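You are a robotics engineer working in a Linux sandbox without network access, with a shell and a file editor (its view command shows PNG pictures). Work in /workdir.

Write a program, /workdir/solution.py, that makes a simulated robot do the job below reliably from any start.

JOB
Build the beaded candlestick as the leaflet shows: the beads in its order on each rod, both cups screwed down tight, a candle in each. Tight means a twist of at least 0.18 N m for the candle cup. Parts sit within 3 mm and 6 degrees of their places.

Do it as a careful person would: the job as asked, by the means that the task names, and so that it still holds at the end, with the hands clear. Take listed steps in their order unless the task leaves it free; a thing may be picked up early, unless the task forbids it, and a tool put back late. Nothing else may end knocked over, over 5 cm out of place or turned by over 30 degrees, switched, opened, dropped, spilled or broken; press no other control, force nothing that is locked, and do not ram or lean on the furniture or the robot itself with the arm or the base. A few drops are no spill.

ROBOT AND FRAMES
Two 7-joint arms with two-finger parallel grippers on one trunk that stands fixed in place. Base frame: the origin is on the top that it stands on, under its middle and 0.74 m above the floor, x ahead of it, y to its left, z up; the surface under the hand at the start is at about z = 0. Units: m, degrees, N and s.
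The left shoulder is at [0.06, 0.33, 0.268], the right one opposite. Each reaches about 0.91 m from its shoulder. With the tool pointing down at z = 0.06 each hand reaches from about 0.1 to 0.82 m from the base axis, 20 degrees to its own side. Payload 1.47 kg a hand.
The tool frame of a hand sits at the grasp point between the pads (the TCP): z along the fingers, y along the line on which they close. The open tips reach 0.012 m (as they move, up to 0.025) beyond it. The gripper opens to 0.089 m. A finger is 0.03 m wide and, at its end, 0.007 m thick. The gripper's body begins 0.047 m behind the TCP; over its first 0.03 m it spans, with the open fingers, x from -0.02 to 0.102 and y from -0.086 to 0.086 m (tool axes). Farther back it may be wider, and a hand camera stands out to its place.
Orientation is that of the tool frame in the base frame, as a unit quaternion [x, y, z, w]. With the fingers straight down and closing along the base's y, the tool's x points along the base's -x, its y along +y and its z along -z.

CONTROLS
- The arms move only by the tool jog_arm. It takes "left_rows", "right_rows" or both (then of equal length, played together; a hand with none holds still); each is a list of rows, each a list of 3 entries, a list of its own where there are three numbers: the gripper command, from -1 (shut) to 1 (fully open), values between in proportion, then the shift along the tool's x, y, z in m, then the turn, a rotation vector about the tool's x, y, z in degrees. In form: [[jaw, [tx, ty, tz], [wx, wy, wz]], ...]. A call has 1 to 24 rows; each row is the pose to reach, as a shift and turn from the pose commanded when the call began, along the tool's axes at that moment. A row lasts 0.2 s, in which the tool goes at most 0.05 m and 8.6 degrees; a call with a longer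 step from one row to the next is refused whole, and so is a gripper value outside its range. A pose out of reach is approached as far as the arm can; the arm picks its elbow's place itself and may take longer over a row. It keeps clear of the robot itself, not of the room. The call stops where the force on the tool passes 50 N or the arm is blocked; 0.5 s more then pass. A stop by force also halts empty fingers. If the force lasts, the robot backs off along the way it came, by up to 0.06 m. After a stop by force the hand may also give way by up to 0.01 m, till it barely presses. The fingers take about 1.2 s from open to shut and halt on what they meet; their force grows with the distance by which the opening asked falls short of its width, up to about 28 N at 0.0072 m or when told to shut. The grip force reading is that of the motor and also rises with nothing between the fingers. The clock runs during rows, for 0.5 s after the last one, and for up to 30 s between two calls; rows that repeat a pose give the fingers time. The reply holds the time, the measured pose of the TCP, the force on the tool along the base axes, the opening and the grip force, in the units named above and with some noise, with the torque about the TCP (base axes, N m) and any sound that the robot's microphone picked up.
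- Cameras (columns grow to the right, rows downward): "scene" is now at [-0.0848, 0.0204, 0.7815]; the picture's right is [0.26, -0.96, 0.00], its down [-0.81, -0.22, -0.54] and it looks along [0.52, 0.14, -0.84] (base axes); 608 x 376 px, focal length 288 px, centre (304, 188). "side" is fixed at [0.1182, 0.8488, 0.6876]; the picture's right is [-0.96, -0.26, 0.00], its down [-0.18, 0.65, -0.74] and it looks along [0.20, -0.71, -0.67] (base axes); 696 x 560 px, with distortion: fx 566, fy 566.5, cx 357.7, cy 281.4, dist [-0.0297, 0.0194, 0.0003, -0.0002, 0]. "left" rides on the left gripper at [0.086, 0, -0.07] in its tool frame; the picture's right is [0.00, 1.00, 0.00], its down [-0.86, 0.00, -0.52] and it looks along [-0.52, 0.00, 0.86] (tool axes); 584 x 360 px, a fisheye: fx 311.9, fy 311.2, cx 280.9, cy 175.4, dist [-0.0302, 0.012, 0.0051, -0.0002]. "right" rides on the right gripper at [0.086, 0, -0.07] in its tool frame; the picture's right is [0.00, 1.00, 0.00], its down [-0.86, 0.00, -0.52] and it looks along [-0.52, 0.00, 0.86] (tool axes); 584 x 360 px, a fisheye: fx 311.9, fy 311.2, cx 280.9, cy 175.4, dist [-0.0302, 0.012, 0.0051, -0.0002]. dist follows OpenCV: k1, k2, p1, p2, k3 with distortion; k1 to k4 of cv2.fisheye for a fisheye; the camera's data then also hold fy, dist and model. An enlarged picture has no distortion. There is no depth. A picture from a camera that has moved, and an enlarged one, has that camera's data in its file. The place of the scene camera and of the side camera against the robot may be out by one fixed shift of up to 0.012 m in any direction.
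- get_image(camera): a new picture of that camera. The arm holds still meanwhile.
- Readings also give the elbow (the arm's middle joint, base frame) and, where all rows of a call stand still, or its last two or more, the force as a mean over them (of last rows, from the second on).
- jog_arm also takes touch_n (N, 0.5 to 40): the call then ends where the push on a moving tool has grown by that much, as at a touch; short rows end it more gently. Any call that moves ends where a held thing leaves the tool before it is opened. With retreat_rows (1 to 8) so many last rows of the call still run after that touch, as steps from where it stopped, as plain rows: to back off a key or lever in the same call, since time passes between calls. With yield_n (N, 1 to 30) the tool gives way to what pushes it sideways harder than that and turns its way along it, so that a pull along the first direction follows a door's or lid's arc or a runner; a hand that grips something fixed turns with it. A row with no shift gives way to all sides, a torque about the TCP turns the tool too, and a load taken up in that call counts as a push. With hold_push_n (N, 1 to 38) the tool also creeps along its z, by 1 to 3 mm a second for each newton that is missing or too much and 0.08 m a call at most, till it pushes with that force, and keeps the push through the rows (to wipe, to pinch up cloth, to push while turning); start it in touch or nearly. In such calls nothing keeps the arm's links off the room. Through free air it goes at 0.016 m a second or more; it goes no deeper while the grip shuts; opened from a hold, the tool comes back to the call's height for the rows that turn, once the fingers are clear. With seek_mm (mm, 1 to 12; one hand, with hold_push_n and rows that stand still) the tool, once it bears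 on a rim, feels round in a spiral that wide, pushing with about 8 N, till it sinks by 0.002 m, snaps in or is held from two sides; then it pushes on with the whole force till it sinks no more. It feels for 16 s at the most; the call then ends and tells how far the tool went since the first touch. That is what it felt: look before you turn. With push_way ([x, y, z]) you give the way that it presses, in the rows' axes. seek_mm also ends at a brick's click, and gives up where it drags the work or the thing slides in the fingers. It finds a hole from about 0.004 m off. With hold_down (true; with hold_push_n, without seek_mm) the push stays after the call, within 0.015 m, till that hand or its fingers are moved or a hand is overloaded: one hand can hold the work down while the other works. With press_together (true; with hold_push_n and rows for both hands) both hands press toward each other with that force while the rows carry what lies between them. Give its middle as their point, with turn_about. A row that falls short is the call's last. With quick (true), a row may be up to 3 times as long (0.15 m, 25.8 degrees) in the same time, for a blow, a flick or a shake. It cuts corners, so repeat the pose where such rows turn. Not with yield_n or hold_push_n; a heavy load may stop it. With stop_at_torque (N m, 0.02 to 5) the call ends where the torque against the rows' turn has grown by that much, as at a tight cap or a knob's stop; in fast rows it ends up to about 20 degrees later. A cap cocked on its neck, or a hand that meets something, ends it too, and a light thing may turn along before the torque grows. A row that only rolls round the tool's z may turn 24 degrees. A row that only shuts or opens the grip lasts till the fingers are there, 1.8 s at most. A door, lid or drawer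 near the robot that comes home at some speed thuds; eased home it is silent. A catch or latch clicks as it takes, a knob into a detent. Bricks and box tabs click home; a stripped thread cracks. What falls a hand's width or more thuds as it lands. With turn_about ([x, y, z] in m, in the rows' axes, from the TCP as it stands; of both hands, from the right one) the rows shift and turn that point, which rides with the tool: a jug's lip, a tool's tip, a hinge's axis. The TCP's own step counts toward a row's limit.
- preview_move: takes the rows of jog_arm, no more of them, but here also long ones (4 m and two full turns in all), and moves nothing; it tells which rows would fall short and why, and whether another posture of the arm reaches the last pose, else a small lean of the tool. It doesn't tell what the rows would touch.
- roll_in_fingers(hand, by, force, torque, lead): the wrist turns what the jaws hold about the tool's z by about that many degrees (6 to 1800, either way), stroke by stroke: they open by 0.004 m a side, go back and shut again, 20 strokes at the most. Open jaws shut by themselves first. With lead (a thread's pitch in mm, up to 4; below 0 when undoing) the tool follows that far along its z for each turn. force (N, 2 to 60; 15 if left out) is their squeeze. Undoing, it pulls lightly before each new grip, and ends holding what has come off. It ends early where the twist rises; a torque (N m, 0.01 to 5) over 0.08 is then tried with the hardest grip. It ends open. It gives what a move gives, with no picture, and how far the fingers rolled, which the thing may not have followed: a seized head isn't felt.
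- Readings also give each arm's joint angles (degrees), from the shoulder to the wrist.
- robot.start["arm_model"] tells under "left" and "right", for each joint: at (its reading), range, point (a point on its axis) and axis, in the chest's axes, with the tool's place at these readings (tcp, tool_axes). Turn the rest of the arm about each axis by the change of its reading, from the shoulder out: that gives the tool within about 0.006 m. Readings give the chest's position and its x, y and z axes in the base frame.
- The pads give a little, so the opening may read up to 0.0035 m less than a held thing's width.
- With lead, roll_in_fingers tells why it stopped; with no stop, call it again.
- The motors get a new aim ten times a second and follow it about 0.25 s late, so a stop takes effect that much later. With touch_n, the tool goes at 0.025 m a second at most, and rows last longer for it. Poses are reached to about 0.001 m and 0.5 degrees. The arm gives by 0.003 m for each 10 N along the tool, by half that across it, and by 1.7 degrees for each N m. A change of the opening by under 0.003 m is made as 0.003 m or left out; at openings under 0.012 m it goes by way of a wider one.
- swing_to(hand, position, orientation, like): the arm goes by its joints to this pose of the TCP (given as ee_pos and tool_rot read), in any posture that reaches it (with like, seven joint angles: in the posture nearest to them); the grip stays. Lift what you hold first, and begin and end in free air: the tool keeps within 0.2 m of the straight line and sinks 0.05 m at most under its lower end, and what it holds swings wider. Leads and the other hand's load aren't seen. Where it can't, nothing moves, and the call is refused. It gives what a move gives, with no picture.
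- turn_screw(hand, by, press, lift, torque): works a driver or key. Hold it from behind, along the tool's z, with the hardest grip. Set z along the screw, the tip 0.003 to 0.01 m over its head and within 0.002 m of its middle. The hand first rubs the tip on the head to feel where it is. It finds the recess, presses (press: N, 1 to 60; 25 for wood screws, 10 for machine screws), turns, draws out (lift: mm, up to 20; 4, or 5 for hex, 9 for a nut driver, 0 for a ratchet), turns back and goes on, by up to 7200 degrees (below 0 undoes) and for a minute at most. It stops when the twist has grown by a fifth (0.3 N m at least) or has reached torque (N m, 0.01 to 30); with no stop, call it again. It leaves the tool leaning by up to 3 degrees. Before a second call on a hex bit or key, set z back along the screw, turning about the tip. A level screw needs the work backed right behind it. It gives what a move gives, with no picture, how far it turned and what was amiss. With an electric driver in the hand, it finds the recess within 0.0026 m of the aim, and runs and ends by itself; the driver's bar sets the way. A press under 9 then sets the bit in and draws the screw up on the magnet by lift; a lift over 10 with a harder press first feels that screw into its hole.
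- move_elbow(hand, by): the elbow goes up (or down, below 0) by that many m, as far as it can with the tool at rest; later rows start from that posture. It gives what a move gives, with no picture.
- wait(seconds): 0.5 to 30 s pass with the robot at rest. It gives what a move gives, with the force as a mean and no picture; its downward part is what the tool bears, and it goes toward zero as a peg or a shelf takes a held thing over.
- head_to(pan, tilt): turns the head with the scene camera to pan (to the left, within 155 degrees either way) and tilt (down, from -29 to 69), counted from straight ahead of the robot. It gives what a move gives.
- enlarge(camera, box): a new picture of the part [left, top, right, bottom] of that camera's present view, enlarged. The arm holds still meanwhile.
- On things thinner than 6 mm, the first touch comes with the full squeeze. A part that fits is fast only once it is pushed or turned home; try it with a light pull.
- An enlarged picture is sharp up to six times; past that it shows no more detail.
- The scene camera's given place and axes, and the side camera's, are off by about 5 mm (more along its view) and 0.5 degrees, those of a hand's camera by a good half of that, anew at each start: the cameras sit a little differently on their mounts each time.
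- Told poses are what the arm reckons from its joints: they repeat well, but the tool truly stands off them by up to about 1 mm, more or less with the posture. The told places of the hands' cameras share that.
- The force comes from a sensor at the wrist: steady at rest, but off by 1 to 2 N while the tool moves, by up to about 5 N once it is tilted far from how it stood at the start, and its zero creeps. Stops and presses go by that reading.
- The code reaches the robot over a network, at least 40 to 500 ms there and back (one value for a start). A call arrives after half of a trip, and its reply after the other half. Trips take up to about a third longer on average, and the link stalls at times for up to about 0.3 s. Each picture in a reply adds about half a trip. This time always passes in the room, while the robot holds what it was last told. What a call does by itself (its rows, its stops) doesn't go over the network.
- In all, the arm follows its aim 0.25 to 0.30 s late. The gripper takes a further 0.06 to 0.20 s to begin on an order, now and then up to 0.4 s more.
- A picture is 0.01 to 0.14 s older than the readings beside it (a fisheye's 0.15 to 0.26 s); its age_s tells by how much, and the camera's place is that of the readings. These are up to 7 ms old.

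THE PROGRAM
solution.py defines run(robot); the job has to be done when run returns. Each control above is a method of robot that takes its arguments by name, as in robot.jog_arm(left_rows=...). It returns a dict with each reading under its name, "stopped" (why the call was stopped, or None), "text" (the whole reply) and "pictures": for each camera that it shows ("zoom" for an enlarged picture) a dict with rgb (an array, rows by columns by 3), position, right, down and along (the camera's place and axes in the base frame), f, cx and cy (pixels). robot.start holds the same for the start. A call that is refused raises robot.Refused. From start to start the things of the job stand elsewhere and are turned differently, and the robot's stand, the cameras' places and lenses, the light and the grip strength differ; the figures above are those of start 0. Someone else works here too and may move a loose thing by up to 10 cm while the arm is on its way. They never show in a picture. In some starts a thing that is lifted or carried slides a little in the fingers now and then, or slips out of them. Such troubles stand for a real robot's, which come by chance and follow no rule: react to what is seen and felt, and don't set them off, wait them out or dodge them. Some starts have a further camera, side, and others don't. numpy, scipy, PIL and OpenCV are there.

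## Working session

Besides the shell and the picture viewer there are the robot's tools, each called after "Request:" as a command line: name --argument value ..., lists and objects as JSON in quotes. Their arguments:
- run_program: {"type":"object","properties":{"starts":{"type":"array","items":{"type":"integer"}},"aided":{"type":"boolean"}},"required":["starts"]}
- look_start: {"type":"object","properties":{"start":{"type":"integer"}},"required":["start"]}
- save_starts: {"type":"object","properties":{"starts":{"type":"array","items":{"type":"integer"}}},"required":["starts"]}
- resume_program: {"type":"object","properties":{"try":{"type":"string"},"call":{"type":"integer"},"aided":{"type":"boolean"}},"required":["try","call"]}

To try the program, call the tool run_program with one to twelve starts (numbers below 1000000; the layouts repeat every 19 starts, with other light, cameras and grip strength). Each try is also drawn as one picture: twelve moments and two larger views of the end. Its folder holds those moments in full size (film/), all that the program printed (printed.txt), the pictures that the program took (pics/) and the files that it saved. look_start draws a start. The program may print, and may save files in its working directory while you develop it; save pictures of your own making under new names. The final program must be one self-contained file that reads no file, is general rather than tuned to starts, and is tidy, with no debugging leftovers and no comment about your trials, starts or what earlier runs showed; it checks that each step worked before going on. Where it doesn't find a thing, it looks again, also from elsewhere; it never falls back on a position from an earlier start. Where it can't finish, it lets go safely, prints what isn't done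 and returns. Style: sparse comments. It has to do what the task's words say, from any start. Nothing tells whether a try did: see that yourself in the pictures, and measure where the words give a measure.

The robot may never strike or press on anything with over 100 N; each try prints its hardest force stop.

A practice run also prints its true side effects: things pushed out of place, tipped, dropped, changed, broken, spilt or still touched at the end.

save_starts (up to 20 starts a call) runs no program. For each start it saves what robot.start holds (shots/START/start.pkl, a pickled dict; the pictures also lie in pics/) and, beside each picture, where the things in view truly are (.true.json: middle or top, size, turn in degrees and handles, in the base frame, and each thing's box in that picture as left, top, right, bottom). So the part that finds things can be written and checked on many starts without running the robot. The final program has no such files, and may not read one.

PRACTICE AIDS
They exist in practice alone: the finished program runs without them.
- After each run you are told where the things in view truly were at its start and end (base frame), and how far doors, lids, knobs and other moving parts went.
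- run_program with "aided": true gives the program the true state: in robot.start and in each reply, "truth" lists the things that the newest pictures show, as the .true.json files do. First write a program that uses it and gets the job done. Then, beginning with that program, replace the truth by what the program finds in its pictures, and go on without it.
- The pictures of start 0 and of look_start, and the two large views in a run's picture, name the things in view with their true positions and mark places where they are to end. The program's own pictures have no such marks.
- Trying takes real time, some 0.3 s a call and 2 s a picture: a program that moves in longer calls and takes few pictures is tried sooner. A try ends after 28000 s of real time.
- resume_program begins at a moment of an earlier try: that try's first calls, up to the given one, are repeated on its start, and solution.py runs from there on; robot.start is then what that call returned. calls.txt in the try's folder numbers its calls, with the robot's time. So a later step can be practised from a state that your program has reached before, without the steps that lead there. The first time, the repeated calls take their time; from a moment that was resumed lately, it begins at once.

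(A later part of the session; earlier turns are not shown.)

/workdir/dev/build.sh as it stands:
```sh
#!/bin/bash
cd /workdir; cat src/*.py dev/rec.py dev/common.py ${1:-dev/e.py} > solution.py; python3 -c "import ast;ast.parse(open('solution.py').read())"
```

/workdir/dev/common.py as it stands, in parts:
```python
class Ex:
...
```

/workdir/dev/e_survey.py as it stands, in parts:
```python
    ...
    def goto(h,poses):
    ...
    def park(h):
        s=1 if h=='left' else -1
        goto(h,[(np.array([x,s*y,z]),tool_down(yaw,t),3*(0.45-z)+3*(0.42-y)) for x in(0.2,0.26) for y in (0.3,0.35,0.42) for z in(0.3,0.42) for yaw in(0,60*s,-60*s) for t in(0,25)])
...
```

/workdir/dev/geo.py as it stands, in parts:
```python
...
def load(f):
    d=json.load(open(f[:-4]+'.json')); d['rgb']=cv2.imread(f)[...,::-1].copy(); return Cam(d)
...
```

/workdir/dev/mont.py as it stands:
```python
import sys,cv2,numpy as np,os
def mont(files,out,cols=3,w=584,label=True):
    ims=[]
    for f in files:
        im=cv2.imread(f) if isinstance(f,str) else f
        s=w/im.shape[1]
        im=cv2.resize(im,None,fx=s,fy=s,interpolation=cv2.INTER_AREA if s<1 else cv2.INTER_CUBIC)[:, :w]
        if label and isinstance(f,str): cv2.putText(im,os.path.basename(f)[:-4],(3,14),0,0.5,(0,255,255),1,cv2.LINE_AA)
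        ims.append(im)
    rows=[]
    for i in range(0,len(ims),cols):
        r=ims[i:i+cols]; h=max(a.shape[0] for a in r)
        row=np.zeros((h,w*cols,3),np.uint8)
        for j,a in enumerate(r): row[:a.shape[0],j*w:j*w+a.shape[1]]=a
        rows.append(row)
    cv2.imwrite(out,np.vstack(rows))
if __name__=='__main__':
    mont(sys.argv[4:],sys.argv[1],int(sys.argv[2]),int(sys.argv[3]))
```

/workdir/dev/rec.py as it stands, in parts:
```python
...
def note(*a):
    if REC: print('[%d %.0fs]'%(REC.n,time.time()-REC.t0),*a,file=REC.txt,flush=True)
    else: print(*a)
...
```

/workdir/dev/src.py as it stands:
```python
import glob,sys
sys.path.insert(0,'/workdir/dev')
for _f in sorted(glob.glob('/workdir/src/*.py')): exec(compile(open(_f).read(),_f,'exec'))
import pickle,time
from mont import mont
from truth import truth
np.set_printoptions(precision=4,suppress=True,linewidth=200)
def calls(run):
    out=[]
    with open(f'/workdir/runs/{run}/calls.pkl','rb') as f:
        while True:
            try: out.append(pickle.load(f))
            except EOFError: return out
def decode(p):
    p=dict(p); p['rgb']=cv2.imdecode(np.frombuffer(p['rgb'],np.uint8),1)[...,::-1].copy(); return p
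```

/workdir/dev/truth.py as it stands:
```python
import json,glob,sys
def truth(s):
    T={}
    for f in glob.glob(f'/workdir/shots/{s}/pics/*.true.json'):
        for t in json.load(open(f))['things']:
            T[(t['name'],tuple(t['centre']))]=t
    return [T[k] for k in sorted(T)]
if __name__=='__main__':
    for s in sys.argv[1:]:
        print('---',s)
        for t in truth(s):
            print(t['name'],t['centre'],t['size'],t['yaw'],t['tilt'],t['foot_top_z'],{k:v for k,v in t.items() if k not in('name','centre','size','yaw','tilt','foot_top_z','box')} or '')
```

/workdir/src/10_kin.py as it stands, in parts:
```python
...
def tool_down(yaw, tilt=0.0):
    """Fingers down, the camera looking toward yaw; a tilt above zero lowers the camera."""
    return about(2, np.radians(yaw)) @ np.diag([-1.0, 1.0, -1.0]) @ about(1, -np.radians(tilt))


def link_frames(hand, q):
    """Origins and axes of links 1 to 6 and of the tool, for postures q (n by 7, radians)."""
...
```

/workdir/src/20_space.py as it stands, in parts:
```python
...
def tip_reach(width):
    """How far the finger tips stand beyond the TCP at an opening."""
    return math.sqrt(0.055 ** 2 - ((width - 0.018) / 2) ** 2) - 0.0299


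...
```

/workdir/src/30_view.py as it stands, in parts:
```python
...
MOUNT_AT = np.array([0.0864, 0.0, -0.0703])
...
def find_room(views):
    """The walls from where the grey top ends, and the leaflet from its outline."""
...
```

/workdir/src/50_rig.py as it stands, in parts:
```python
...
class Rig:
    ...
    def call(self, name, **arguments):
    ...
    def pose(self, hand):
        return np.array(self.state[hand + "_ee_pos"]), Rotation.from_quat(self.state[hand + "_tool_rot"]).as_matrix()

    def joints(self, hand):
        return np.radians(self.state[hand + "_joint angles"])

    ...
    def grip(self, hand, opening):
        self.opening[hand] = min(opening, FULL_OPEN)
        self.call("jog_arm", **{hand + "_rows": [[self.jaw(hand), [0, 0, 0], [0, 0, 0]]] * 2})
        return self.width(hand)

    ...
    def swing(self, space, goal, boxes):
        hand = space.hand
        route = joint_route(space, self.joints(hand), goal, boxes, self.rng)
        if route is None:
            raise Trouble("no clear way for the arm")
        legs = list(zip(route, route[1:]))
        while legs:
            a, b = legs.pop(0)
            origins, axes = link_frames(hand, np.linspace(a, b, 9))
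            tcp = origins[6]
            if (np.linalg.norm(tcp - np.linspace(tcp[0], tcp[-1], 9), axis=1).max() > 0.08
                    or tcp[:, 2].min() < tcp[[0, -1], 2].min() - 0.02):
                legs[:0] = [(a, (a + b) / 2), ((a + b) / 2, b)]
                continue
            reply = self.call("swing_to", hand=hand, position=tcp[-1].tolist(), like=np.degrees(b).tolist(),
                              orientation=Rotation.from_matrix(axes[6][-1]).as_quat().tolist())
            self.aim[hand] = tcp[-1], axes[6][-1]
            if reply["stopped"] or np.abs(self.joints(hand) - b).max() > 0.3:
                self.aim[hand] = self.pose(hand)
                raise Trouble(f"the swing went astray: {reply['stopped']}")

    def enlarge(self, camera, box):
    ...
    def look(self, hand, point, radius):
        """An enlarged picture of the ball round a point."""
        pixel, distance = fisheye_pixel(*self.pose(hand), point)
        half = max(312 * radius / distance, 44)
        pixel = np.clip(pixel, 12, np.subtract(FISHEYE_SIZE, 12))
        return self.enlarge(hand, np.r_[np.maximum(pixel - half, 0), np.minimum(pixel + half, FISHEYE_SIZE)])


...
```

```bash
cd /workdir; cat runs/014_start0/log.txt | cut -c1-200; cd runs/014_start0/pics; python3 /workdir/dev/mont.py /workdir/view/m1.png 5 360 *_zoom.png
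```

```text
[8 8s]  t 464.3 right [0.4459, -0.2627, 0.0752] F [0.1, 0.0, -0.1] T [0.0, 0.02, 0.02] w 0.0208 27.6 None
[15 16s] stopped jog_arm stopped in row 3 (right hand): the force on the tool changed by as much as was asked; the commanded pose now l
[15 16s] stopped in row 3 (right hand): the force on the tool changed by as much as was asked; the commanded pose now lies on the row's line, as far along as the tool got
[15 16s]  t 476.1 right [0.3947, 0.072, 0.2085] F [-0.3, 0.7, 0.6] T [0.03, 0.04, 0.01] w 0.0208 27.5 stopped in row 3 (right hand): the force on the tool changed by as much as was asked; the commande
[17 18s]  t 477.4 right [0.3948, 0.0721, 0.2085] F [-1.0, -0.5, 3.6] T [-0.04, 0.08, 0.01] w 0.0208 28.0 None
[17 18s] right joints allow a turn about the tool's z of: [70.0, -290.0]
[18 19s]  t 478.6 right [0.395, 0.0724, 0.2085] F [-1.7, -1.4, 6.7] T [-0.1, 0.12, 0.01] w 0.0208 28.0 None
[18 19s] right joints allow a turn about the tool's z of: [70.0, -290.0]
[19 21s]  t 479.8 right [0.3954, 0.0726, 0.2086] F [-1.7, -1.0, 8.9] T [-0.06, 0.12, 0.0] w 0.0208 28.0 None
[19 21s] right joints allow a turn about the tool's z of: [70.0, -290.0]
[20 22s]  t 481.0 right [0.3953, 0.0725, 0.2086] F [-2.2, -1.3, 12.0] T [-0.13, 0.14, 0.0] w 0.0208 28.1 None
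[20 22s] right joints allow a turn about the tool's z of: [70.0, -290.0]
[21 23s]  t 482.2 right [0.3954, 0.0727, 0.2086] F [-3.1, -2.6, 15.2] T [-0.19, 0.22, 0.01] w 0.0208 27.7 None
[21 23s] right joints allow a turn about the tool's z of: [70.0, -290.0]
[22 25s]  t 483.4 right [0.3955, 0.0729, 0.2085] F [-4.3, -3.9, 18.6] T [-0.25, 0.26, 0.01] w 0.0208 27.9 None
[22 25s] right joints allow a turn about the tool's z of: [70.0, -290.0]
[24 27s]  t 484.8 right [0.3955, 0.0729, 0.2086] F [-3.5, -2.9, 15.4] T [-0.2, 0.2, 0.01] w 0.0208 28.8 None
[25 28s]  t 486.0 right [0.3955, 0.0729, 0.2086] F [-2.4, -1.8, 12.3] T [-0.12, 0.15, 0.01] w 0.0208 28.0 None
[26 30s]  t 487.2 right [0.3955, 0.0728, 0.2086] F [-1.4, -0.6, 8.9] T [-0.05, 0.08, 0.02] w 0.0208 27.3 None
[27 31s]  t 488.4 right [0.3954, 0.0727, 0.2086] F [-0.4, 0.6, 5.8] T [0.02, 0.02, 0.02] w 0.0208 28.3 None
[28 32s]  t 489.6 right [0.3953, 0.0722, 0.2087] F [0.3, 1.1, 2.8] T [0.06, -0.01, 0.01] w 0.0208 27.6 None
[29 33s] stopped jog_arm stopped in row 2 (right hand): the force on the tool changed by as much as was asked; the commanded pose now l
[29 33s] stopped in row 2 (right hand): the force on the tool changed by as much as was asked; the commanded pose now lies on the row's line, as far along as the tool got
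[29 33s]  t 490.7 right [0.3954, 0.072, 0.2087] F [-0.6, 0.0, 0.9] T [-0.02, 0.02, 0.0] w 0.0208 28.3 stopped in row 2 (right hand): the force on the tool changed by as much as was asked; the commande
```

View /workdir/view/m1.png

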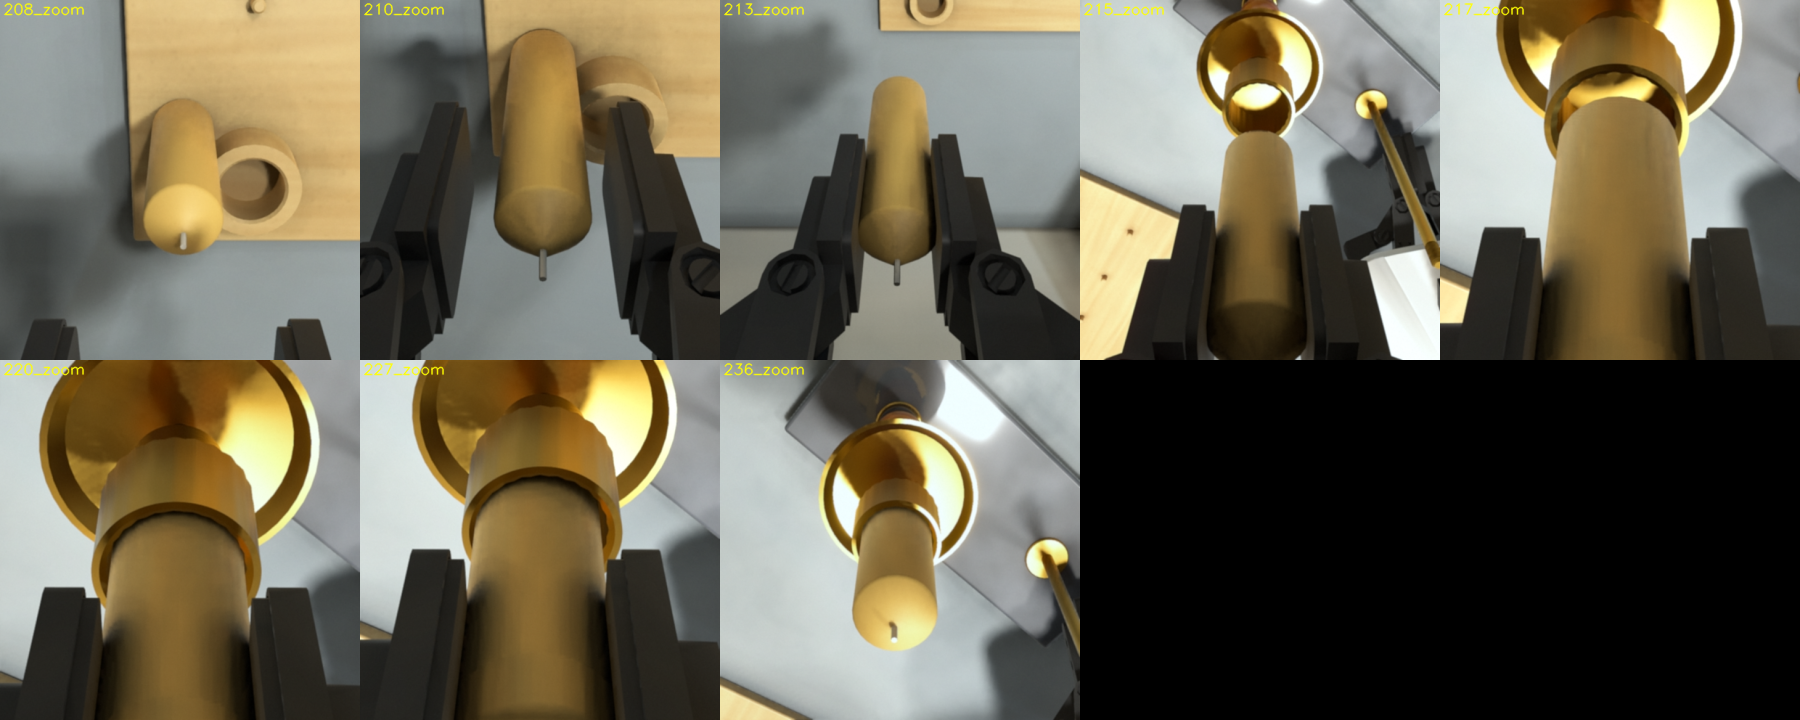

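```bash
cd /workdir
cd runs/008_start1/pics; python3 - <<'EOF'
import cv2,numpy as np
ims=[cv2.imread(f) for f in ('009_zoom.png','013_zoom.png')]
ims=[cv2.resize((255*(i/255.)**0.5).astype(np.uint8),None,fx=1.6,fy=1.6,interpolation=cv2.INTER_CUBIC) for i in ims]
cv2.imwrite('/workdir/view/m1.png',np.hstack(ims))
EOF
```

```text
(no output)
```

View /workdir/view/m1.png

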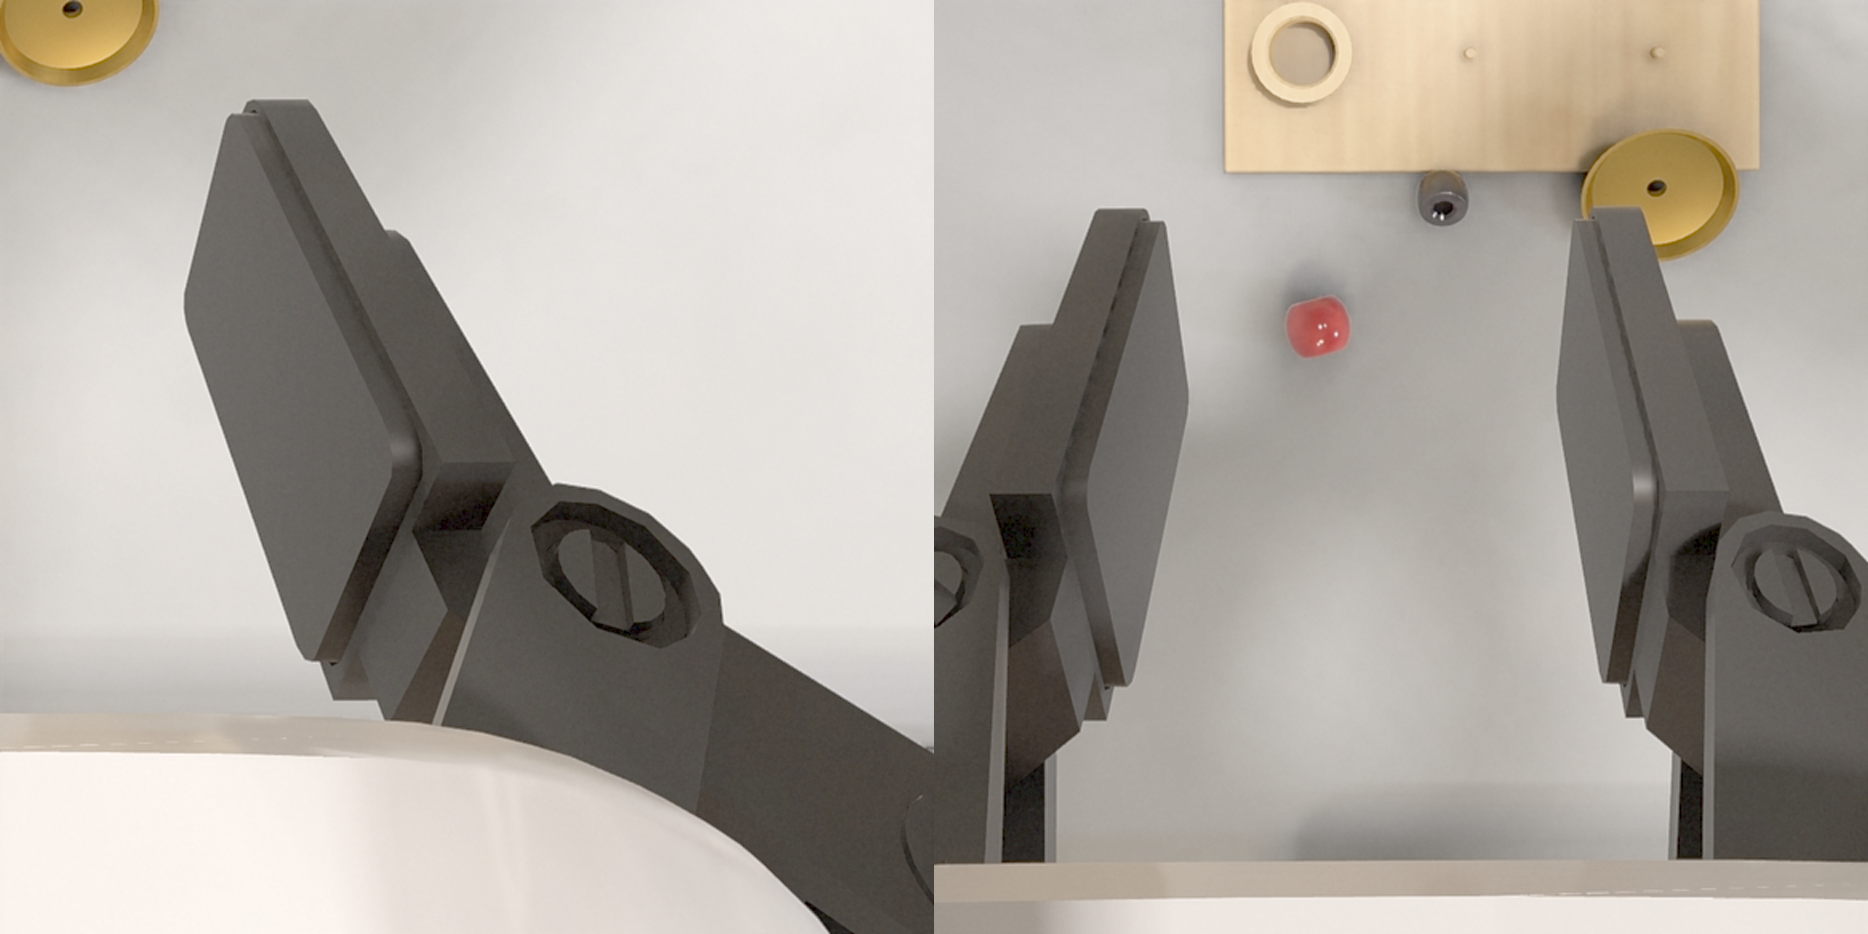

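```bash
cd /workdir; cat > dev/t.py <<'EOF'
from src import *
for s in range(19):
    st=pickle.load(open(f'shots/{s}/start.pkl','rb'))
    print(s,[(c[0],p['rgb'].shape[:2],round(p['f']),round(p['cx']),round(p['cy'])) for c,p in st['pictures'].items() if c!='side'],st['pictures']['left'].get('dist'),st['left_ee_pos'],st['right_ee_pos'])
print(st['pictures']['left'].keys())
EOF
python3 dev/t.py
```

```text
0 [('s', (376, 608), 288, 304, 188), ('r', (360, 584), 312, 281, 175), ('l', (360, 584), 312, 281, 175)] [-0.0302  0.012   0.0051 -0.0002] [0.374, 0.1143, 0.3382] [0.3845, -0.2568, 0.3036]
1 [('s', (376, 608), 255, 304, 188), ('r', (360, 584), 312, 281, 175), ('l', (360, 584), 312, 281, 175)] [-0.0302  0.012   0.0051 -0.0002] [0.4327, 0.1643, 0.2815] [0.3614, -0.1506, 0.3225]
2 [('s', (376, 608), 271, 304, 188), ('r', (360, 584), 312, 281, 175), ('l', (360, 584), 312, 281, 175)] [-0.0302  0.012   0.0051 -0.0002] [0.3739, 0.1169, 0.3348] [0.4084, -0.2171, 0.3264]
3 [('s', (376, 608), 283, 304, 188), ('r', (360, 584), 312, 281, 175), ('l', (360, 584), 312, 281, 175)] [-0.0302  0.012   0.0051 -0.0002] [0.445, 0.1277, 0.276] [0.3756, -0.2708, 0.3221]
4 [('s', (376, 608), 264, 304, 188), ('r', (360, 584), 312, 281, 175), ('l', (360, 584), 312, 281, 175)] [-0.0302  0.012   0.0051 -0.0002] [0.4971, 0.0209, 0.3084] [0.3147, -0.2327, 0.2492]
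5 [('s', (376, 608), 269, 304, 188), ('r', (360, 584), 312, 281, 175), ('l', (360, 584), 312, 281, 175)] [-0.0302  0.012   0.0051 -0.0002] [0.4983, 0.0754, 0.2691] [0.4089, -0.3059, 0.2919]
6 [('s', (376, 608), 279, 304, 188), ('r', (360, 584), 312, 281, 175), ('l', (360, 584), 312, 281, 175)] [-0.0302  0.012   0.0051 -0.0002] [0.4442, 0.1296, 0.2467] [0.3553, -0.1645, 0.3272]
7 [('s', (376, 608), 277, 304, 188), ('r', (360, 584), 312, 281, 175), ('l', (360, 584), 312, 281, 175)] [-0.0302  0.012   0.0051 -0.0002] [0.3654, 0.1412, 0.3336] [0.4285, -0.1753, 0.2881]
8 [('s', (376, 608), 288, 304, 188), ('r', (360, 584), 312, 281, 175), ('l', (360, 584), 312, 281, 175)] [-0.0302  0.012   0.0051 -0.0002] [0.4079, 0.2187, 0.3277] [0.4334, -0.1619, 0.2602]
9 [('s', (376, 608), 224, 304, 188), ('r', (360, 584), 312, 281, 175), ('l', (360, 584), 312, 281, 175)] [-0.0302  0.012   0.0051 -0.0002] [0.4622, 0.0264, 0.29] [0.378, -0.2668, 0.3484]
10 [('s', (376, 608), 234, 304, 188), ('r', (360, 584), 312, 281, 175), ('l', (360, 584), 312, 281, 175)] [-0.0302  0.012   0.0051 -0.0002] [0.3764, 0.1099, 0.3095] [0.3993, -0.234, 0.305]
11 [('s', (376, 608), 237, 304, 188), ('r', (360, 584), 312, 281, 175), ('l', (360, 584), 312, 281, 175)] [-0.0302  0.012   0.0051 -0.0002] [0.3869, 0.0582, 0.3116] [0.4123, -0.21, 0.3154]
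12 [('s', (376, 608), 302, 304, 188), ('r', (360, 584), 312, 281, 175), ('l', (360, 584), 312, 281, 175)] [-0.0302  0.012   0.0051 -0.0002] [0.3784, 0.0997, 0.3018] [0.3971, -0.2377, 0.3264]
13 [('s', (376, 608), 261, 304, 188), ('r', (360, 584), 312, 281, 175), ('l', (360, 584), 312, 281, 175)] [-0.0302  0.012   0.0051 -0.0002] [0.4166, 0.2017, 0.2941] [0.4341, -0.159, 0.2986]
14 [('s', (376, 608), 252, 304, 188), ('r', (360, 584), 312, 281, 175), ('l', (360, 584), 312, 281, 175)] [-0.0302  0.012   0.0051 -0.0002] [0.3811, 0.0899, 0.2988] [0.4193, -0.1957, 0.2996]
15 [('s', (376, 608), 305, 304, 188), ('r', (360, 584), 312, 281, 175), ('l', (360, 584), 312, 281, 175)] [-0.0302  0.012   0.0051 -0.0002] [0.4553, 0.2209, 0.2627] [0.3709, -0.1259, 0.3224]
16 [('s', (376, 608), 228, 304, 188), ('r', (360, 584), 312, 281, 175), ('l', (360, 584), 312, 281, 175)] [-0.0302  0.012   0.0051 -0.0002] [0.3949, 0.242, 0.3372] [0.383, -0.0816, 0.3095]
17 [('s', (376, 608), 264, 304, 188), ('r', (360, 584), 312, 281, 175), ('l', (360, 584), 312, 281, 175)] [-0.0302  0.012   0.0051 -0.0002] [0.4416, 0.1383, 0.2602] [0.3647, -0.1428, 0.3506]
18 [('s', (376, 608), 236, 304, 188), ('r', (360, 584), 312, 281, 175), ('l', (360, 584), 312, 281, 175)] [-0.0302  0.012   0.0051 -0.0002] [0.46, 0.0522, 0.2608] [0.4821, -0.4215, 0.2996]
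dict_keys(['position', 'right', 'down', 'along', 'f', 'cx', 'cy', 'fy', 'dist', 'model', 'age_s', 'rgb'])
```

```bash
cd /workdir; python3 - <<'EOF'
s=open('src/50_rig.py').read()
s=s.replace("""            if reply["stopped"] or np.abs(self.joints(hand) - b).max() > 0.3:
""","""            elbows = link_frames(hand, np.array([b, self.joints(hand)]))[0][2]
            if reply["stopped"] or np.linalg.norm(elbows[0] - elbows[1]) > 0.04 or abs(self.joints(hand)[5] - b[5]) > 0.3:
""")
open('src/50_rig.py','w').write(s)
EOF
cat > dev/e.py <<'EOF'
def run(robot):
    x=Ex(robot); rig=x.rig
    rig.call('head_to',pan=8,tilt=60)
    sv=rig.enlarge('scene',[60,40,548,342])
    room,ok=find_room([sv]); note('room',room.side_wall,room.back_wall,room.leaflet,ok)
    room.side_wall+=0.015; x.room=room
    x.things=np.array([(a,y,0.1,0.09) for a in np.arange(0.15,0.5,0.05) for y in np.arange(0,0.3,0.05)])
    def station(h,c,yaws=(90,-90)):
        poses=[]
        for yaw in yaws:
            for d in(0,15,-15,30,-30):
                R=tool_down(yaw+d,-16); poses.append((np.array(c)-R@MOUNT_AT,R,abs(d)*0.03))
        try: return x.goto(h,poses)
        except Trouble: return False
    def fingers(h):
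        for w in(0.089,0.03):
            rig.grip(h,w); p,R=rig.pose(h)
            for s in((1,-1) if w>0.05 else (0,)):
                rig.look(h,p+R@[0,s*(w/2+0.003),tip_reach(w)-0.016],0.03)
        rig.grip(h,0.089)
    x.park('right')
    for h,ys in(('left',(0.62,0.52,0.42,0.32,0.22,0.12)),('right',(0.02,-0.08,-0.18,-0.28,-0.36))):
        first=True
        for i,y in enumerate(ys):
            if not station(h,[0.31+0.05*(-1)**i,y,0.38]): continue
            if first: fingers(h); first=False
            for b in([85,0,290,205],[272,0,477,205]): rig.enlarge(h,b)
        if h=='right':
            if station(h,[0.33,-0.28,0.42],(-90,)): rig.enlarge(h,[90,0,470,200])
        x.park(h)
EOF
cp dev/e.py dev/e_survey.py; dev/build.sh
```

```text
(no output)
```

Request:
run_program --starts '[0,1,2,3,4,5,6,7,8,9]'

```text
start 0: the program ran to its end; ended at 57 s after 55 calls; force stops 0; side effects: none; picture: runs/015_start0/film.png
truly, at the start (base frame, m): candlestick base middle [0.345, 0.081, 0.086], turned -11.0 degrees; spacer bead middle [0.335, 0.394, 0.015], turned -90.0 degrees; round bead middle [0.31, -0.084, 0.021], turned 176.0 degrees; disc bead middle [0.282, 0.374, 0.006], turned -123.0 degrees; barrel bead middle [0.308, -0.03, 0.023], turned -108.0 degrees; disc bead middle [0.47, 0.341, 0.015], turned 117.0 degrees; round bead middle [0.438, -0.062, 0.021], turned 83.0 degrees; small bead middle [0.455, 0.28, 0.019], turned -90.0 degrees; spacer bead middle [0.418, -0.193, 0.015], turned -84.0 degrees; drip dish middle [0.324, 0.508, 0.014], turned -54.0 degrees; beeswax candle middle [0.471, 0.442, 0.047], turned -79.0 degrees; spacer bead middle [0.324, 0.32, 0.015], turned 2.0 degrees; barrel bead middle [0.367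, -0.11, 0.023], turned 93.0 degrees; disc bead middle [0.437, 0.396, 0.015], turned 20.0 degrees; small bead middle [0.352, 0.218, 0.01], turned 21.0 degrees; round bead middle [0.428, 0.182, 0.012], turned 80.0 degrees
truly, at the end (base frame, m): candlestick base middle [0.345, 0.081, 0.086], turned -11.0 degrees; spacer bead middle [0.335, 0.394, 0.015], turned -90.0 degrees; round bead middle [0.31, -0.084, 0.021], turned 176.0 degrees; disc bead middle [0.282, 0.374, 0.006], turned -123.0 degrees; barrel bead middle [0.308, -0.03, 0.023], turned -108.0 degrees; disc bead middle [0.47, 0.341, 0.015], turned 117.0 degrees; round bead middle [0.438, -0.062, 0.021], turned 83.0 degrees; small bead middle [0.455, 0.28, 0.019], turned -90.0 degrees; spacer bead middle [0.418, -0.193, 0.015], turned -84.0 degrees; drip dish middle [0.324, 0.508, 0.014], turned -54.0 degrees; beeswax candle middle [0.471, 0.442, 0.047], turned -79.0 degrees; spacer bead middle [0.324, 0.32, 0.015], turned 2.0 degrees; barrel bead middle [0.367, -0.11, 0.023], turned 93.0 degrees; disc bead middle [0.437, 0.396, 0.015], turned 20.0 degrees; small bead middle [0.352, 0.218, 0.01], turned 21.0 degrees; round bead middle [0.428, 0.182, 0.012], turned 80.0 degrees

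start 1: the program ran to its end; ended at 68 s after 59 calls; force stops 0; side effects: none; picture: runs/015_start1/film.png
truly, at the start (base frame, m): candlestick base middle [0.222, 0.148, 0.086], turned 121.0 degrees; spacer bead middle [0.312, 0.569, 0.009], turned 31.0 degrees; round bead middle [0.205, 0.004, 0.021], turned 123.0 degrees; disc bead middle [0.387, 0.464, 0.015], turned 115.0 degrees; barrel bead middle [0.18, -0.099, 0.011], turned -100.0 degrees; disc bead middle [0.283, 0.424, 0.015], turned 57.0 degrees; round bead middle [0.441, -0.087, 0.012], turned 167.0 degrees; small bead middle [0.357, 0.614, 0.011], turned -172.0 degrees; spacer bead middle [0.336, -0.022, 0.015], turned 140.0 degrees; drip dish middle [0.237, 0.566, 0.011], turned -74.0 degrees; beeswax candle middle [0.205, 0.437, 0.047], turned 4.0 degrees; spacer bead middle [0.344, 0.454, 0.015], turned -114.0 degrees; barrel bead middle [0.295, -0.057, 0.023], turned -90.0 degrees; disc bead middle [0.192, 0.312, 0.011], turned 157.0 degrees; small bead middle [0.334, 0.241, 0.01], turned -79.0 degrees; round bead middle [0.271, 0.282, 0.012], turned 87.0 degrees
truly, at the end (base frame, m): candlestick base middle [0.222, 0.148, 0.086], turned 121.0 degrees; spacer bead middle [0.312, 0.569, 0.009], turned 31.0 degrees; round bead middle [0.205, 0.004, 0.021], turned 123.0 degrees; disc bead middle [0.387, 0.464, 0.015], turned 115.0 degrees; barrel bead middle [0.18, -0.099, 0.011], turned -100.0 degrees; disc bead middle [0.283, 0.424, 0.015], turned 57.0 degrees; round bead middle [0.441, -0.087, 0.012], turned 167.0 degrees; small bead middle [0.357, 0.614, 0.011], turned -172.0 degrees; spacer bead middle [0.336, -0.022, 0.015], turned 140.0 degrees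; drip dish middle [0.237, 0.566, 0.011], turned -74.0 degrees; beeswax candle middle [0.205, 0.437, 0.047], turned 4.0 degrees; spacer bead middle [0.344, 0.454, 0.015], turned -114.0 degrees; barrel bead middle [0.295, -0.057, 0.023], turned -90.0 degrees; disc bead middle [0.192, 0.312, 0.011], turned 157.0 degrees; small bead middle [0.334, 0.241, 0.01], turned -79.0 degrees; round bead middle [0.271, 0.282, 0.012], turned 87.0 degrees

start 2: the program ran to its end; ended at 53 s after 54 calls; force stops 0; side effects: none; picture: runs/015_start2/film.png
truly, at the start (base frame, m): candlestick base middle [0.222, 0.17, 0.086], turned 172.0 degrees; spacer bead middle [0.247, 0.462, 0.015], turned -17.0 degrees; round bead middle [0.235, 0.02, 0.021], turned 176.0 degrees; disc bead middle [0.312, 0.53, 0.015], turned -149.0 degrees; barrel bead middle [0.225, -0.083, 0.023], turned 12.0 degrees; disc bead middle [0.351, 0.371, 0.015], turned 167.0 degrees; round bead middle [0.372, -0.137, 0.021], turned 43.0 degrees; small bead middle [0.355, 0.482, 0.019], turned 8.0 degrees; spacer bead middle [0.321, -0.228, 0.015], turned -155.0 degrees; drip dish middle [0.224, 0.541, 0.014], turned -57.0 degrees; beeswax candle middle [0.202, 0.415, 0.047], turned -85.0 degrees; spacer bead middle [0.371, 0.302, 0.015], turned 96.0 degrees; barrel bead middle [0.224, -0.029, 0.023], turned 53.0 degrees; disc bead middle [0.296, 0.443, 0.015], turned -126.0 degrees; small bead middle [0.316, 0.268, 0.01], turned -40.0 degrees; round bead middle [0.295, 0.33, 0.021], turned -90.0 degrees
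truly, at the end (base frame, m): candlestick base middle [0.222, 0.17, 0.086], turned 172.0 degrees; spacer bead middle [0.247, 0.462, 0.015], turned -17.0 degrees; round bead middle [0.235, 0.02, 0.021], turned 176.0 degrees; disc bead middle [0.312, 0.53, 0.015], turned -149.0 degrees; barrel bead middle [0.225, -0.083, 0.023], turned 12.0 degrees; disc bead middle [0.351, 0.371, 0.015], turned 167.0 degrees; round bead middle [0.372, -0.137, 0.021], turned 43.0 degrees; small bead middle [0.355, 0.482, 0.019], turned 8.0 degrees; spacer bead middle [0.321, -0.228, 0.015], turned -155.0 degrees; drip dish middle [0.224, 0.541, 0.014], turned -57.0 degrees; beeswax candle middle [0.202, 0.415, 0.047], turned -85.0 degrees; spacer bead middle [0.371, 0.302, 0.015], turned 96.0 degrees; barrel bead middle [0.224, -0.029, 0.023], turned 53.0 degrees; disc bead middle [0.296, 0.443, 0.015], turned -126.0 degrees; small bead middle [0.316, 0.268, 0.01], turned -40.0 degrees; round bead middle [0.295, 0.33, 0.021], turned -90.0 degrees

start 3: the program ran to its end; ended at 53 s after 55 calls; force stops 0; side effects: none; picture: runs/015_start3/film.png
truly, at the start (base frame, m): candlestick base middle [0.347, 0.151, 0.086], turned 145.0 degrees; spacer bead middle [0.449, 0.464, 0.01], turned -80.0 degrees; round bead middle [0.213, -0.029, 0.012], turned 125.0 degrees; disc bead middle [0.405, 0.394, 0.015], turned -90.0 degrees; barrel bead middle [0.287, -0.122, 0.023], turned 124.0 degrees; disc bead middle [0.293, 0.298, 0.015], turned -54.0 degrees; round bead middle [0.426, -0.11, 0.021], turned -139.0 degrees; small bead middle [0.423, 0.352, 0.019], turned -141.0 degrees; spacer bead middle [0.224, -0.187, 0.006], turned 23.0 degrees; drip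 dish middle [0.287, 0.468, 0.014], turned -90.0 degrees; beeswax candle middle [0.411, 0.468, 0.047], turned -90.0 degrees; spacer bead middle [0.296, 0.35, 0.015], turned 29.0 degrees; barrel bead middle [0.375, -0.125, 0.023], turned 168.0 degrees; disc bead middle [0.335, 0.382, 0.015], turned -177.0 degrees; small bead middle [0.213, 0.278, 0.01], turned -127.0 degrees; round bead middle [0.375, 0.284, 0.021], turned -69.0 degrees
truly, at the end (base frame, m): candlestick base middle [0.347, 0.151, 0.086], turned 145.0 degrees; spacer bead middle [0.449, 0.464, 0.01], turned -80.0 degrees; round bead middle [0.213, -0.029, 0.012], turned 125.0 degrees; disc bead middle [0.405, 0.394, 0.015], turned -90.0 degrees; barrel bead middle [0.287, -0.122, 0.023], turned 124.0 degrees; disc bead middle [0.293, 0.298, 0.015], turned -54.0 degrees; round bead middle [0.426, -0.11, 0.021], turned -139.0 degrees; small bead middle [0.423, 0.352, 0.019], turned -141.0 degrees; spacer bead middle [0.224, -0.187, 0.006], turned 23.0 degrees; drip dish middle [0.287, 0.468, 0.014], turned -90.0 degrees; beeswax candle middle [0.411, 0.468, 0.047], turned -90.0 degrees; spacer bead middle [0.296, 0.35, 0.015], turned 29.0 degrees; barrel bead middle [0.375, -0.125, 0.023], turned 168.0 degrees; disc bead middle [0.335, 0.382, 0.015], turned -177.0 degrees; small bead middle [0.213, 0.278, 0.01], turned -127.0 degrees; round bead middle [0.375, 0.284, 0.021], turned -69.0 degrees

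start 4: the program ran to its end; ended at 76 s after 55 calls; force stops 0; side effects: none; picture: runs/015_start4/film.png
truly, at the start (base frame, m): candlestick base middle [0.217, 0.111, 0.086], turned 62.0 degrees; spacer bead middle [0.288, 0.352, 0.015], turned 168.0 degrees; round bead middle [0.25, -0.106, 0.021], turned -68.0 degrees; disc bead middle [0.191, 0.253, 0.01], turned 124.0 degrees; barrel bead middle [0.232, -0.159, 0.023], turned -94.0 degrees; disc bead middle [0.194, 0.327, 0.012], turned -115.0 degrees; round bead middle [0.363, -0.143, 0.021], turned 8.0 degrees; small bead middle [0.322, 0.472, 0.019], turned -40.0 degrees; spacer bead middle [0.368, -0.197, 0.015], turned -66.0 degrees; drip dish middle [0.208, 0.475, 0.014], turned 147.0 degrees; beeswax candle middle [0.162, 0.443, 0.01], turned -94.0 degrees; spacer bead middle [0.358, 0.264, 0.015], turned -111.0 degrees; barrel bead middle [0.254, -0.059, 0.023], turned 178.0 degrees; disc bead middle [0.341, 0.332, 0.015], turned -82.0 degrees; small bead middle [0.235, 0.28, 0.019], turned -90.0 degrees; round bead middle [0.29, 0.191, 0.013], turned 177.0 degrees
truly, at the end (base frame, m): candlestick base middle [0.217, 0.111, 0.086], turned 62.0 degrees; spacer bead middle [0.288, 0.352, 0.015], turned 168.0 degrees; round bead middle [0.25, -0.106, 0.021], turned -68.0 degrees; disc bead middle [0.191, 0.253, 0.01], turned 124.0 degrees; barrel bead middle [0.232, -0.159, 0.023], turned -94.0 degrees; disc bead middle [0.194, 0.327, 0.012], turned -115.0 degrees; round bead middle [0.363, -0.143, 0.021], turned 8.0 degrees; small bead middle [0.322, 0.472, 0.019], turned -40.0 degrees; spacer bead middle [0.368, -0.197, 0.015], turned -66.0 degrees; drip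 dish middle [0.208, 0.475, 0.014], turned 147.0 degrees; beeswax candle middle [0.162, 0.443, 0.01], turned -94.0 degrees; spacer bead middle [0.358, 0.264, 0.015], turned -111.0 degrees; barrel bead middle [0.254, -0.059, 0.023], turned 178.0 degrees; disc bead middle [0.341, 0.332, 0.015], turned -82.0 degrees; small bead middle [0.235, 0.28, 0.019], turned -90.0 degrees; round bead middle [0.29, 0.191, 0.013], turned 177.0 degrees

start 5: the program ran to its end; ended at 73 s after 60 calls; force stops 0; side effects: none; picture: runs/015_start5/film.png
truly, at the start (base frame, m): candlestick base middle [0.245, 0.08, 0.086], turned 161.0 degrees; spacer bead middle [0.141, 0.278, 0.01], turned 73.0 degrees; round bead middle [0.161, -0.087, 0.021], turned -46.0 degrees; disc bead middle [0.243, 0.354, 0.015], turned -64.0 degrees; barrel bead middle [0.145, -0.136, 0.023], turned -38.0 degrees; disc bead middle [0.298, 0.517, 0.011], turned 93.0 degrees; round bead middle [0.254, -0.268, 0.021], turned -67.0 degrees; small bead middle [0.293, 0.389, 0.019], turned 106.0 degrees; spacer bead middle [0.332, 0.001, 0.006], turned -70.0 degrees; drip dish middle [0.187, 0.468, 0.014], turned -90.0 degrees; beeswax candle middle [0.192, 0.302, 0.047], turned -26.0 degrees; spacer bead middle [0.139, 0.403, 0.01], turned -76.0 degrees; barrel bead middle [0.147, -0.026, 0.023], turned 93.0 degrees; disc bead middle [0.322, 0.346, 0.015], turned -28.0 degrees; small bead middle [0.164, 0.221, 0.01], turned 8.0 degrees; round bead middle [0.232, 0.229, 0.012], turned 167.0 degrees
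truly, at the end (base frame, m): candlestick base middle [0.245, 0.08, 0.086], turned 161.0 degrees; spacer bead middle [0.141, 0.278, 0.01], turned 73.0 degrees; round bead middle [0.161, -0.087, 0.021], turned -46.0 degrees; disc bead middle [0.243, 0.354, 0.015], turned -64.0 degrees; barrel bead middle [0.145, -0.136, 0.023], turned -38.0 degrees; disc bead middle [0.298, 0.517, 0.011], turned 93.0 degrees; round bead middle [0.254, -0.268, 0.021], turned -67.0 degrees; small bead middle [0.293, 0.389, 0.019], turned 106.0 degrees; spacer bead middle [0.332, 0.001, 0.006], turned -70.0 degrees; drip dish middle [0.187, 0.468, 0.014], turned -90.0 degrees; beeswax candle middle [0.192, 0.302, 0.047], turned -26.0 degrees; spacer bead middle [0.139, 0.403, 0.01], turned -76.0 degrees; barrel bead middle [0.147, -0.026, 0.023], turned 93.0 degrees; disc bead middle [0.322, 0.346, 0.015], turned -28.0 degrees; small bead middle [0.164, 0.221, 0.01], turned 8.0 degrees; round bead middle [0.232, 0.229, 0.012], turned 167.0 degrees

start 6: the program ran to its end; ended at 66 s after 56 calls; force stops 0; side effects: none; picture: runs/015_start6/film.png
truly, at the start (base frame, m): candlestick base middle [0.216, 0.16, 0.086], turned -134.0 degrees; spacer bead middle [0.175, 0.39, 0.006], turned -164.0 degrees; round bead middle [0.3, -0.044, 0.021], turned -29.0 degrees; disc bead middle [0.267, 0.436, 0.015], turned -54.0 degrees; barrel bead middle [0.246, -0.088, 0.023], turned -96.0 degrees; disc bead middle [0.342, 0.402, 0.015], turned -5.0 degrees; round bead middle [0.438, -0.164, 0.012], turned -85.0 degrees; small bead middle [0.339, 0.32, 0.019], turned 158.0 degrees; spacer bead middle [0.302, -0.187, 0.015], turned -81.0 degrees; drip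 dish middle [0.211, 0.543, 0.014], turned 140.0 degrees; beeswax candle middle [0.361, 0.518, 0.047], turned -90.0 degrees; spacer bead middle [0.282, 0.491, 0.015], turned 12.0 degrees; barrel bead middle [0.183, -0.05, 0.011], turned -98.0 degrees; disc bead middle [0.397, 0.433, 0.011], turned -92.0 degrees; small bead middle [0.191, 0.283, 0.01], turned -134.0 degrees; round bead middle [0.248, 0.287, 0.012], turned 169.0 degrees
truly, at the end (base frame, m): candlestick base middle [0.216, 0.16, 0.086], turned -134.0 degrees; spacer bead middle [0.175, 0.39, 0.006], turned -164.0 degrees; round bead middle [0.3, -0.044, 0.021], turned -29.0 degrees; disc bead middle [0.267, 0.436, 0.015], turned -54.0 degrees; barrel bead middle [0.246, -0.088, 0.023], turned -96.0 degrees; disc bead middle [0.342, 0.402, 0.015], turned -5.0 degrees; round bead middle [0.438, -0.164, 0.012], turned -85.0 degrees; small bead middle [0.339, 0.32, 0.019], turned 158.0 degrees; spacer bead middle [0.302, -0.187, 0.015], turned -81.0 degrees; drip dish middle [0.211, 0.543, 0.014], turned 140.0 degrees; beeswax candle middle [0.361, 0.518, 0.047], turned -90.0 degrees; spacer bead middle [0.282, 0.491, 0.015], turned 12.0 degrees; barrel bead middle [0.183, -0.05, 0.011], turned -98.0 degrees; disc bead middle [0.397, 0.433, 0.011], turned -92.0 degrees; small bead middle [0.191, 0.283, 0.01], turned -134.0 degrees; round bead middle [0.248, 0.287, 0.012], turned 169.0 degrees

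start 7: the program ran to its end; ended at 66 s after 60 calls; force stops 0; side effects: none; picture: runs/015_start7/film.png
truly, at the start (base frame, m): candlestick base middle [0.237, 0.167, 0.086], turned 165.0 degrees; spacer bead middle [0.192, 0.421, 0.015], turned -176.0 degrees; round bead middle [0.185, 0.0, 0.021], turned -90.0 degrees; disc bead middle [0.354, 0.497, 0.006], turned -160.0 degrees; barrel bead middle [0.172, -0.088, 0.023], turned 102.0 degrees; disc bead middle [0.282, 0.452, 0.015], turned -80.0 degrees; round bead middle [0.36, -0.093, 0.014], turned 174.0 degrees; small bead middle [0.314, 0.339, 0.019], turned -52.0 degrees; spacer bead middle [0.291, 0.025, 0.015], turned 160.0 degrees; drip dish middle [0.187, 0.518, 0.014], turned -90.0 degrees; beeswax candle middle [0.287, 0.397, 0.047], turned 152.0 degrees; spacer bead middle [0.32, 0.59, 0.006], turned -87.0 degrees; barrel bead middle [0.228, 0.007, 0.023], turned -106.0 degrees; disc bead middle [0.139, 0.455, 0.012], turned 90.0 degrees; small bead middle [0.168, 0.301, 0.019], turned 174.0 degrees; round bead middle [0.249, 0.301, 0.021], turned -49.0 degrees
truly, at the end (base frame, m): candlestick base middle [0.237, 0.167, 0.086], turned 165.0 degrees; spacer bead middle [0.192, 0.421, 0.015], turned -176.0 degrees; round bead middle [0.185, 0.0, 0.021], turned -90.0 degrees; disc bead middle [0.354, 0.497, 0.006], turned -160.0 degrees; barrel bead middle [0.172, -0.088, 0.023], turned 102.0 degrees; disc bead middle [0.282, 0.452, 0.015], turned -80.0 degrees; round bead middle [0.36, -0.093, 0.014], turned 174.0 degrees; small bead middle [0.314, 0.339, 0.019], turned -52.0 degrees; spacer bead middle [0.291, 0.025, 0.015], turned 160.0 degrees; drip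 dish middle [0.187, 0.518, 0.014], turned -90.0 degrees; beeswax candle middle [0.287, 0.397, 0.047], turned 152.0 degrees; spacer bead middle [0.32, 0.59, 0.006], turned -87.0 degrees; barrel bead middle [0.228, 0.007, 0.023], turned -106.0 degrees; disc bead middle [0.139, 0.455, 0.012], turned 90.0 degrees; small bead middle [0.168, 0.301, 0.019], turned 174.0 degrees; round bead middle [0.249, 0.301, 0.021], turned -49.0 degrees

start 8: the program ran to its end; ended at 90 s after 59 calls; force stops 0; side effects: none; picture: runs/015_start8/film.png
truly, at the start (base frame, m): candlestick base middle [0.395, 0.154, 0.086], turned -173.0 degrees; spacer bead middle [0.291, 0.461, 0.01], turned -165.0 degrees; round bead middle [0.318, -0.011, 0.021], turned -40.0 degrees; disc bead middle [0.292, 0.308, 0.011], turned 119.0 degrees; barrel bead middle [0.324, -0.064, 0.023], turned 58.0 degrees; disc bead middle [0.426, 0.441, 0.015], turned -51.0 degrees; round bead middle [0.514, -0.125, 0.013], turned 119.0 degrees; small bead middle [0.382, 0.384, 0.019], turned 135.0 degrees; spacer bead middle [0.293, 0.039, 0.006], turned 90.0 degrees; drip dish middle [0.337, 0.518, 0.014], turned -90.0 degrees; beeswax candle middle [0.37, 0.439, 0.047], turned -160.0 degrees; spacer bead middle [0.434, 0.399, 0.015], turned -10.0 degrees; barrel bead middle [0.37, -0.068, 0.023], turned 168.0 degrees; disc bead middle [0.497, 0.474, 0.011], turned -172.0 degrees; small bead middle [0.335, 0.33, 0.019], turned -90.0 degrees; round bead middle [0.384, 0.311, 0.021], turned -9.0 degrees
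truly, at the end (base frame, m): candlestick base middle [0.395, 0.154, 0.086], turned -173.0 degrees; spacer bead middle [0.291, 0.461, 0.01], turned -165.0 degrees; round bead middle [0.318, -0.011, 0.021], turned -40.0 degrees; disc bead middle [0.292, 0.308, 0.011], turned 119.0 degrees; barrel bead middle [0.324, -0.064, 0.023], turned 58.0 degrees; disc bead middle [0.426, 0.441, 0.015], turned -51.0 degrees; round bead middle [0.514, -0.125, 0.013], turned 119.0 degrees; small bead middle [0.382, 0.384, 0.019], turned 135.0 degrees; spacer bead middle [0.293, 0.039, 0.006], turned 90.0 degrees; drip dish middle [0.337, 0.518, 0.014], turned -90.0 degrees; beeswax candle middle [0.37, 0.439, 0.047], turned -160.0 degrees; spacer bead middle [0.434, 0.399, 0.015], turned -10.0 degrees; barrel bead middle [0.37, -0.068, 0.023], turned 168.0 degrees; disc bead middle [0.497, 0.474, 0.011], turned -172.0 degrees; small bead middle [0.335, 0.33, 0.019], turned -90.0 degrees; round bead middle [0.384, 0.311, 0.021], turned -9.0 degrees

start 9: the program ran to its end; ended at 75 s after 56 calls; force stops 0; side effects: none; picture: runs/015_start9/film.png
truly, at the start (base frame, m): candlestick base middle [0.271, 0.11, 0.086], turned -104.0 degrees; spacer bead middle [0.185, 0.296, 0.006], turned -158.0 degrees; round bead middle [0.256, -0.055, 0.021], turned -86.0 degrees; disc bead middle [0.252, 0.388, 0.015], turned 50.0 degrees; barrel bead middle [0.235, -0.164, 0.023], turned -90.0 degrees; disc bead middle [0.235, 0.337, 0.015], turned -90.0 degrees; round bead middle [0.312, -0.182, 0.021], turned 11.0 degrees; small bead middle [0.382, 0.269, 0.019], turned 59.0 degrees; spacer bead middle [0.354, -0.129, 0.015], turned 169.0 degrees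; drip dish middle [0.237, 0.468, 0.014], turned -90.0 degrees; beeswax candle middle [0.338, 0.556, 0.011], turned -179.0 degrees; spacer bead middle [0.381, 0.387, 0.015], turned -29.0 degrees; barrel bead middle [0.313, -0.084, 0.023], turned 34.0 degrees; disc bead middle [0.334, 0.338, 0.015], turned -159.0 degrees; small bead middle [0.227, 0.218, 0.01], turned 0.0 degrees; round bead middle [0.272, 0.224, 0.013], turned -170.0 degrees
truly, at the end (base frame, m): candlestick base middle [0.271, 0.11, 0.086], turned -104.0 degrees; spacer bead middle [0.185, 0.296, 0.006], turned -158.0 degrees; round bead middle [0.256, -0.055, 0.021], turned -86.0 degrees; disc bead middle [0.252, 0.388, 0.015], turned 50.0 degrees; barrel bead middle [0.235, -0.164, 0.023], turned -90.0 degrees; disc bead middle [0.235, 0.337, 0.015], turned -90.0 degrees; round bead middle [0.312, -0.182, 0.021], turned 11.0 degrees; small bead middle [0.382, 0.269, 0.019], turned 59.0 degrees; spacer bead middle [0.354, -0.129, 0.015], turned 169.0 degrees; drip dish middle [0.237, 0.468, 0.014], turned -90.0 degrees; beeswax candle middle [0.338, 0.556, 0.011], turned -179.0 degrees; spacer bead middle [0.381, 0.387, 0.015], turned -29.0 degrees; barrel bead middle [0.313, -0.084, 0.023], turned 34.0 degrees; disc bead middle [0.334, 0.338, 0.015], turned -159.0 degrees; small bead middle [0.227, 0.218, 0.01], turned 0.0 degrees; round bead middle [0.272, 0.224, 0.013], turned -170.0 degrees
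```

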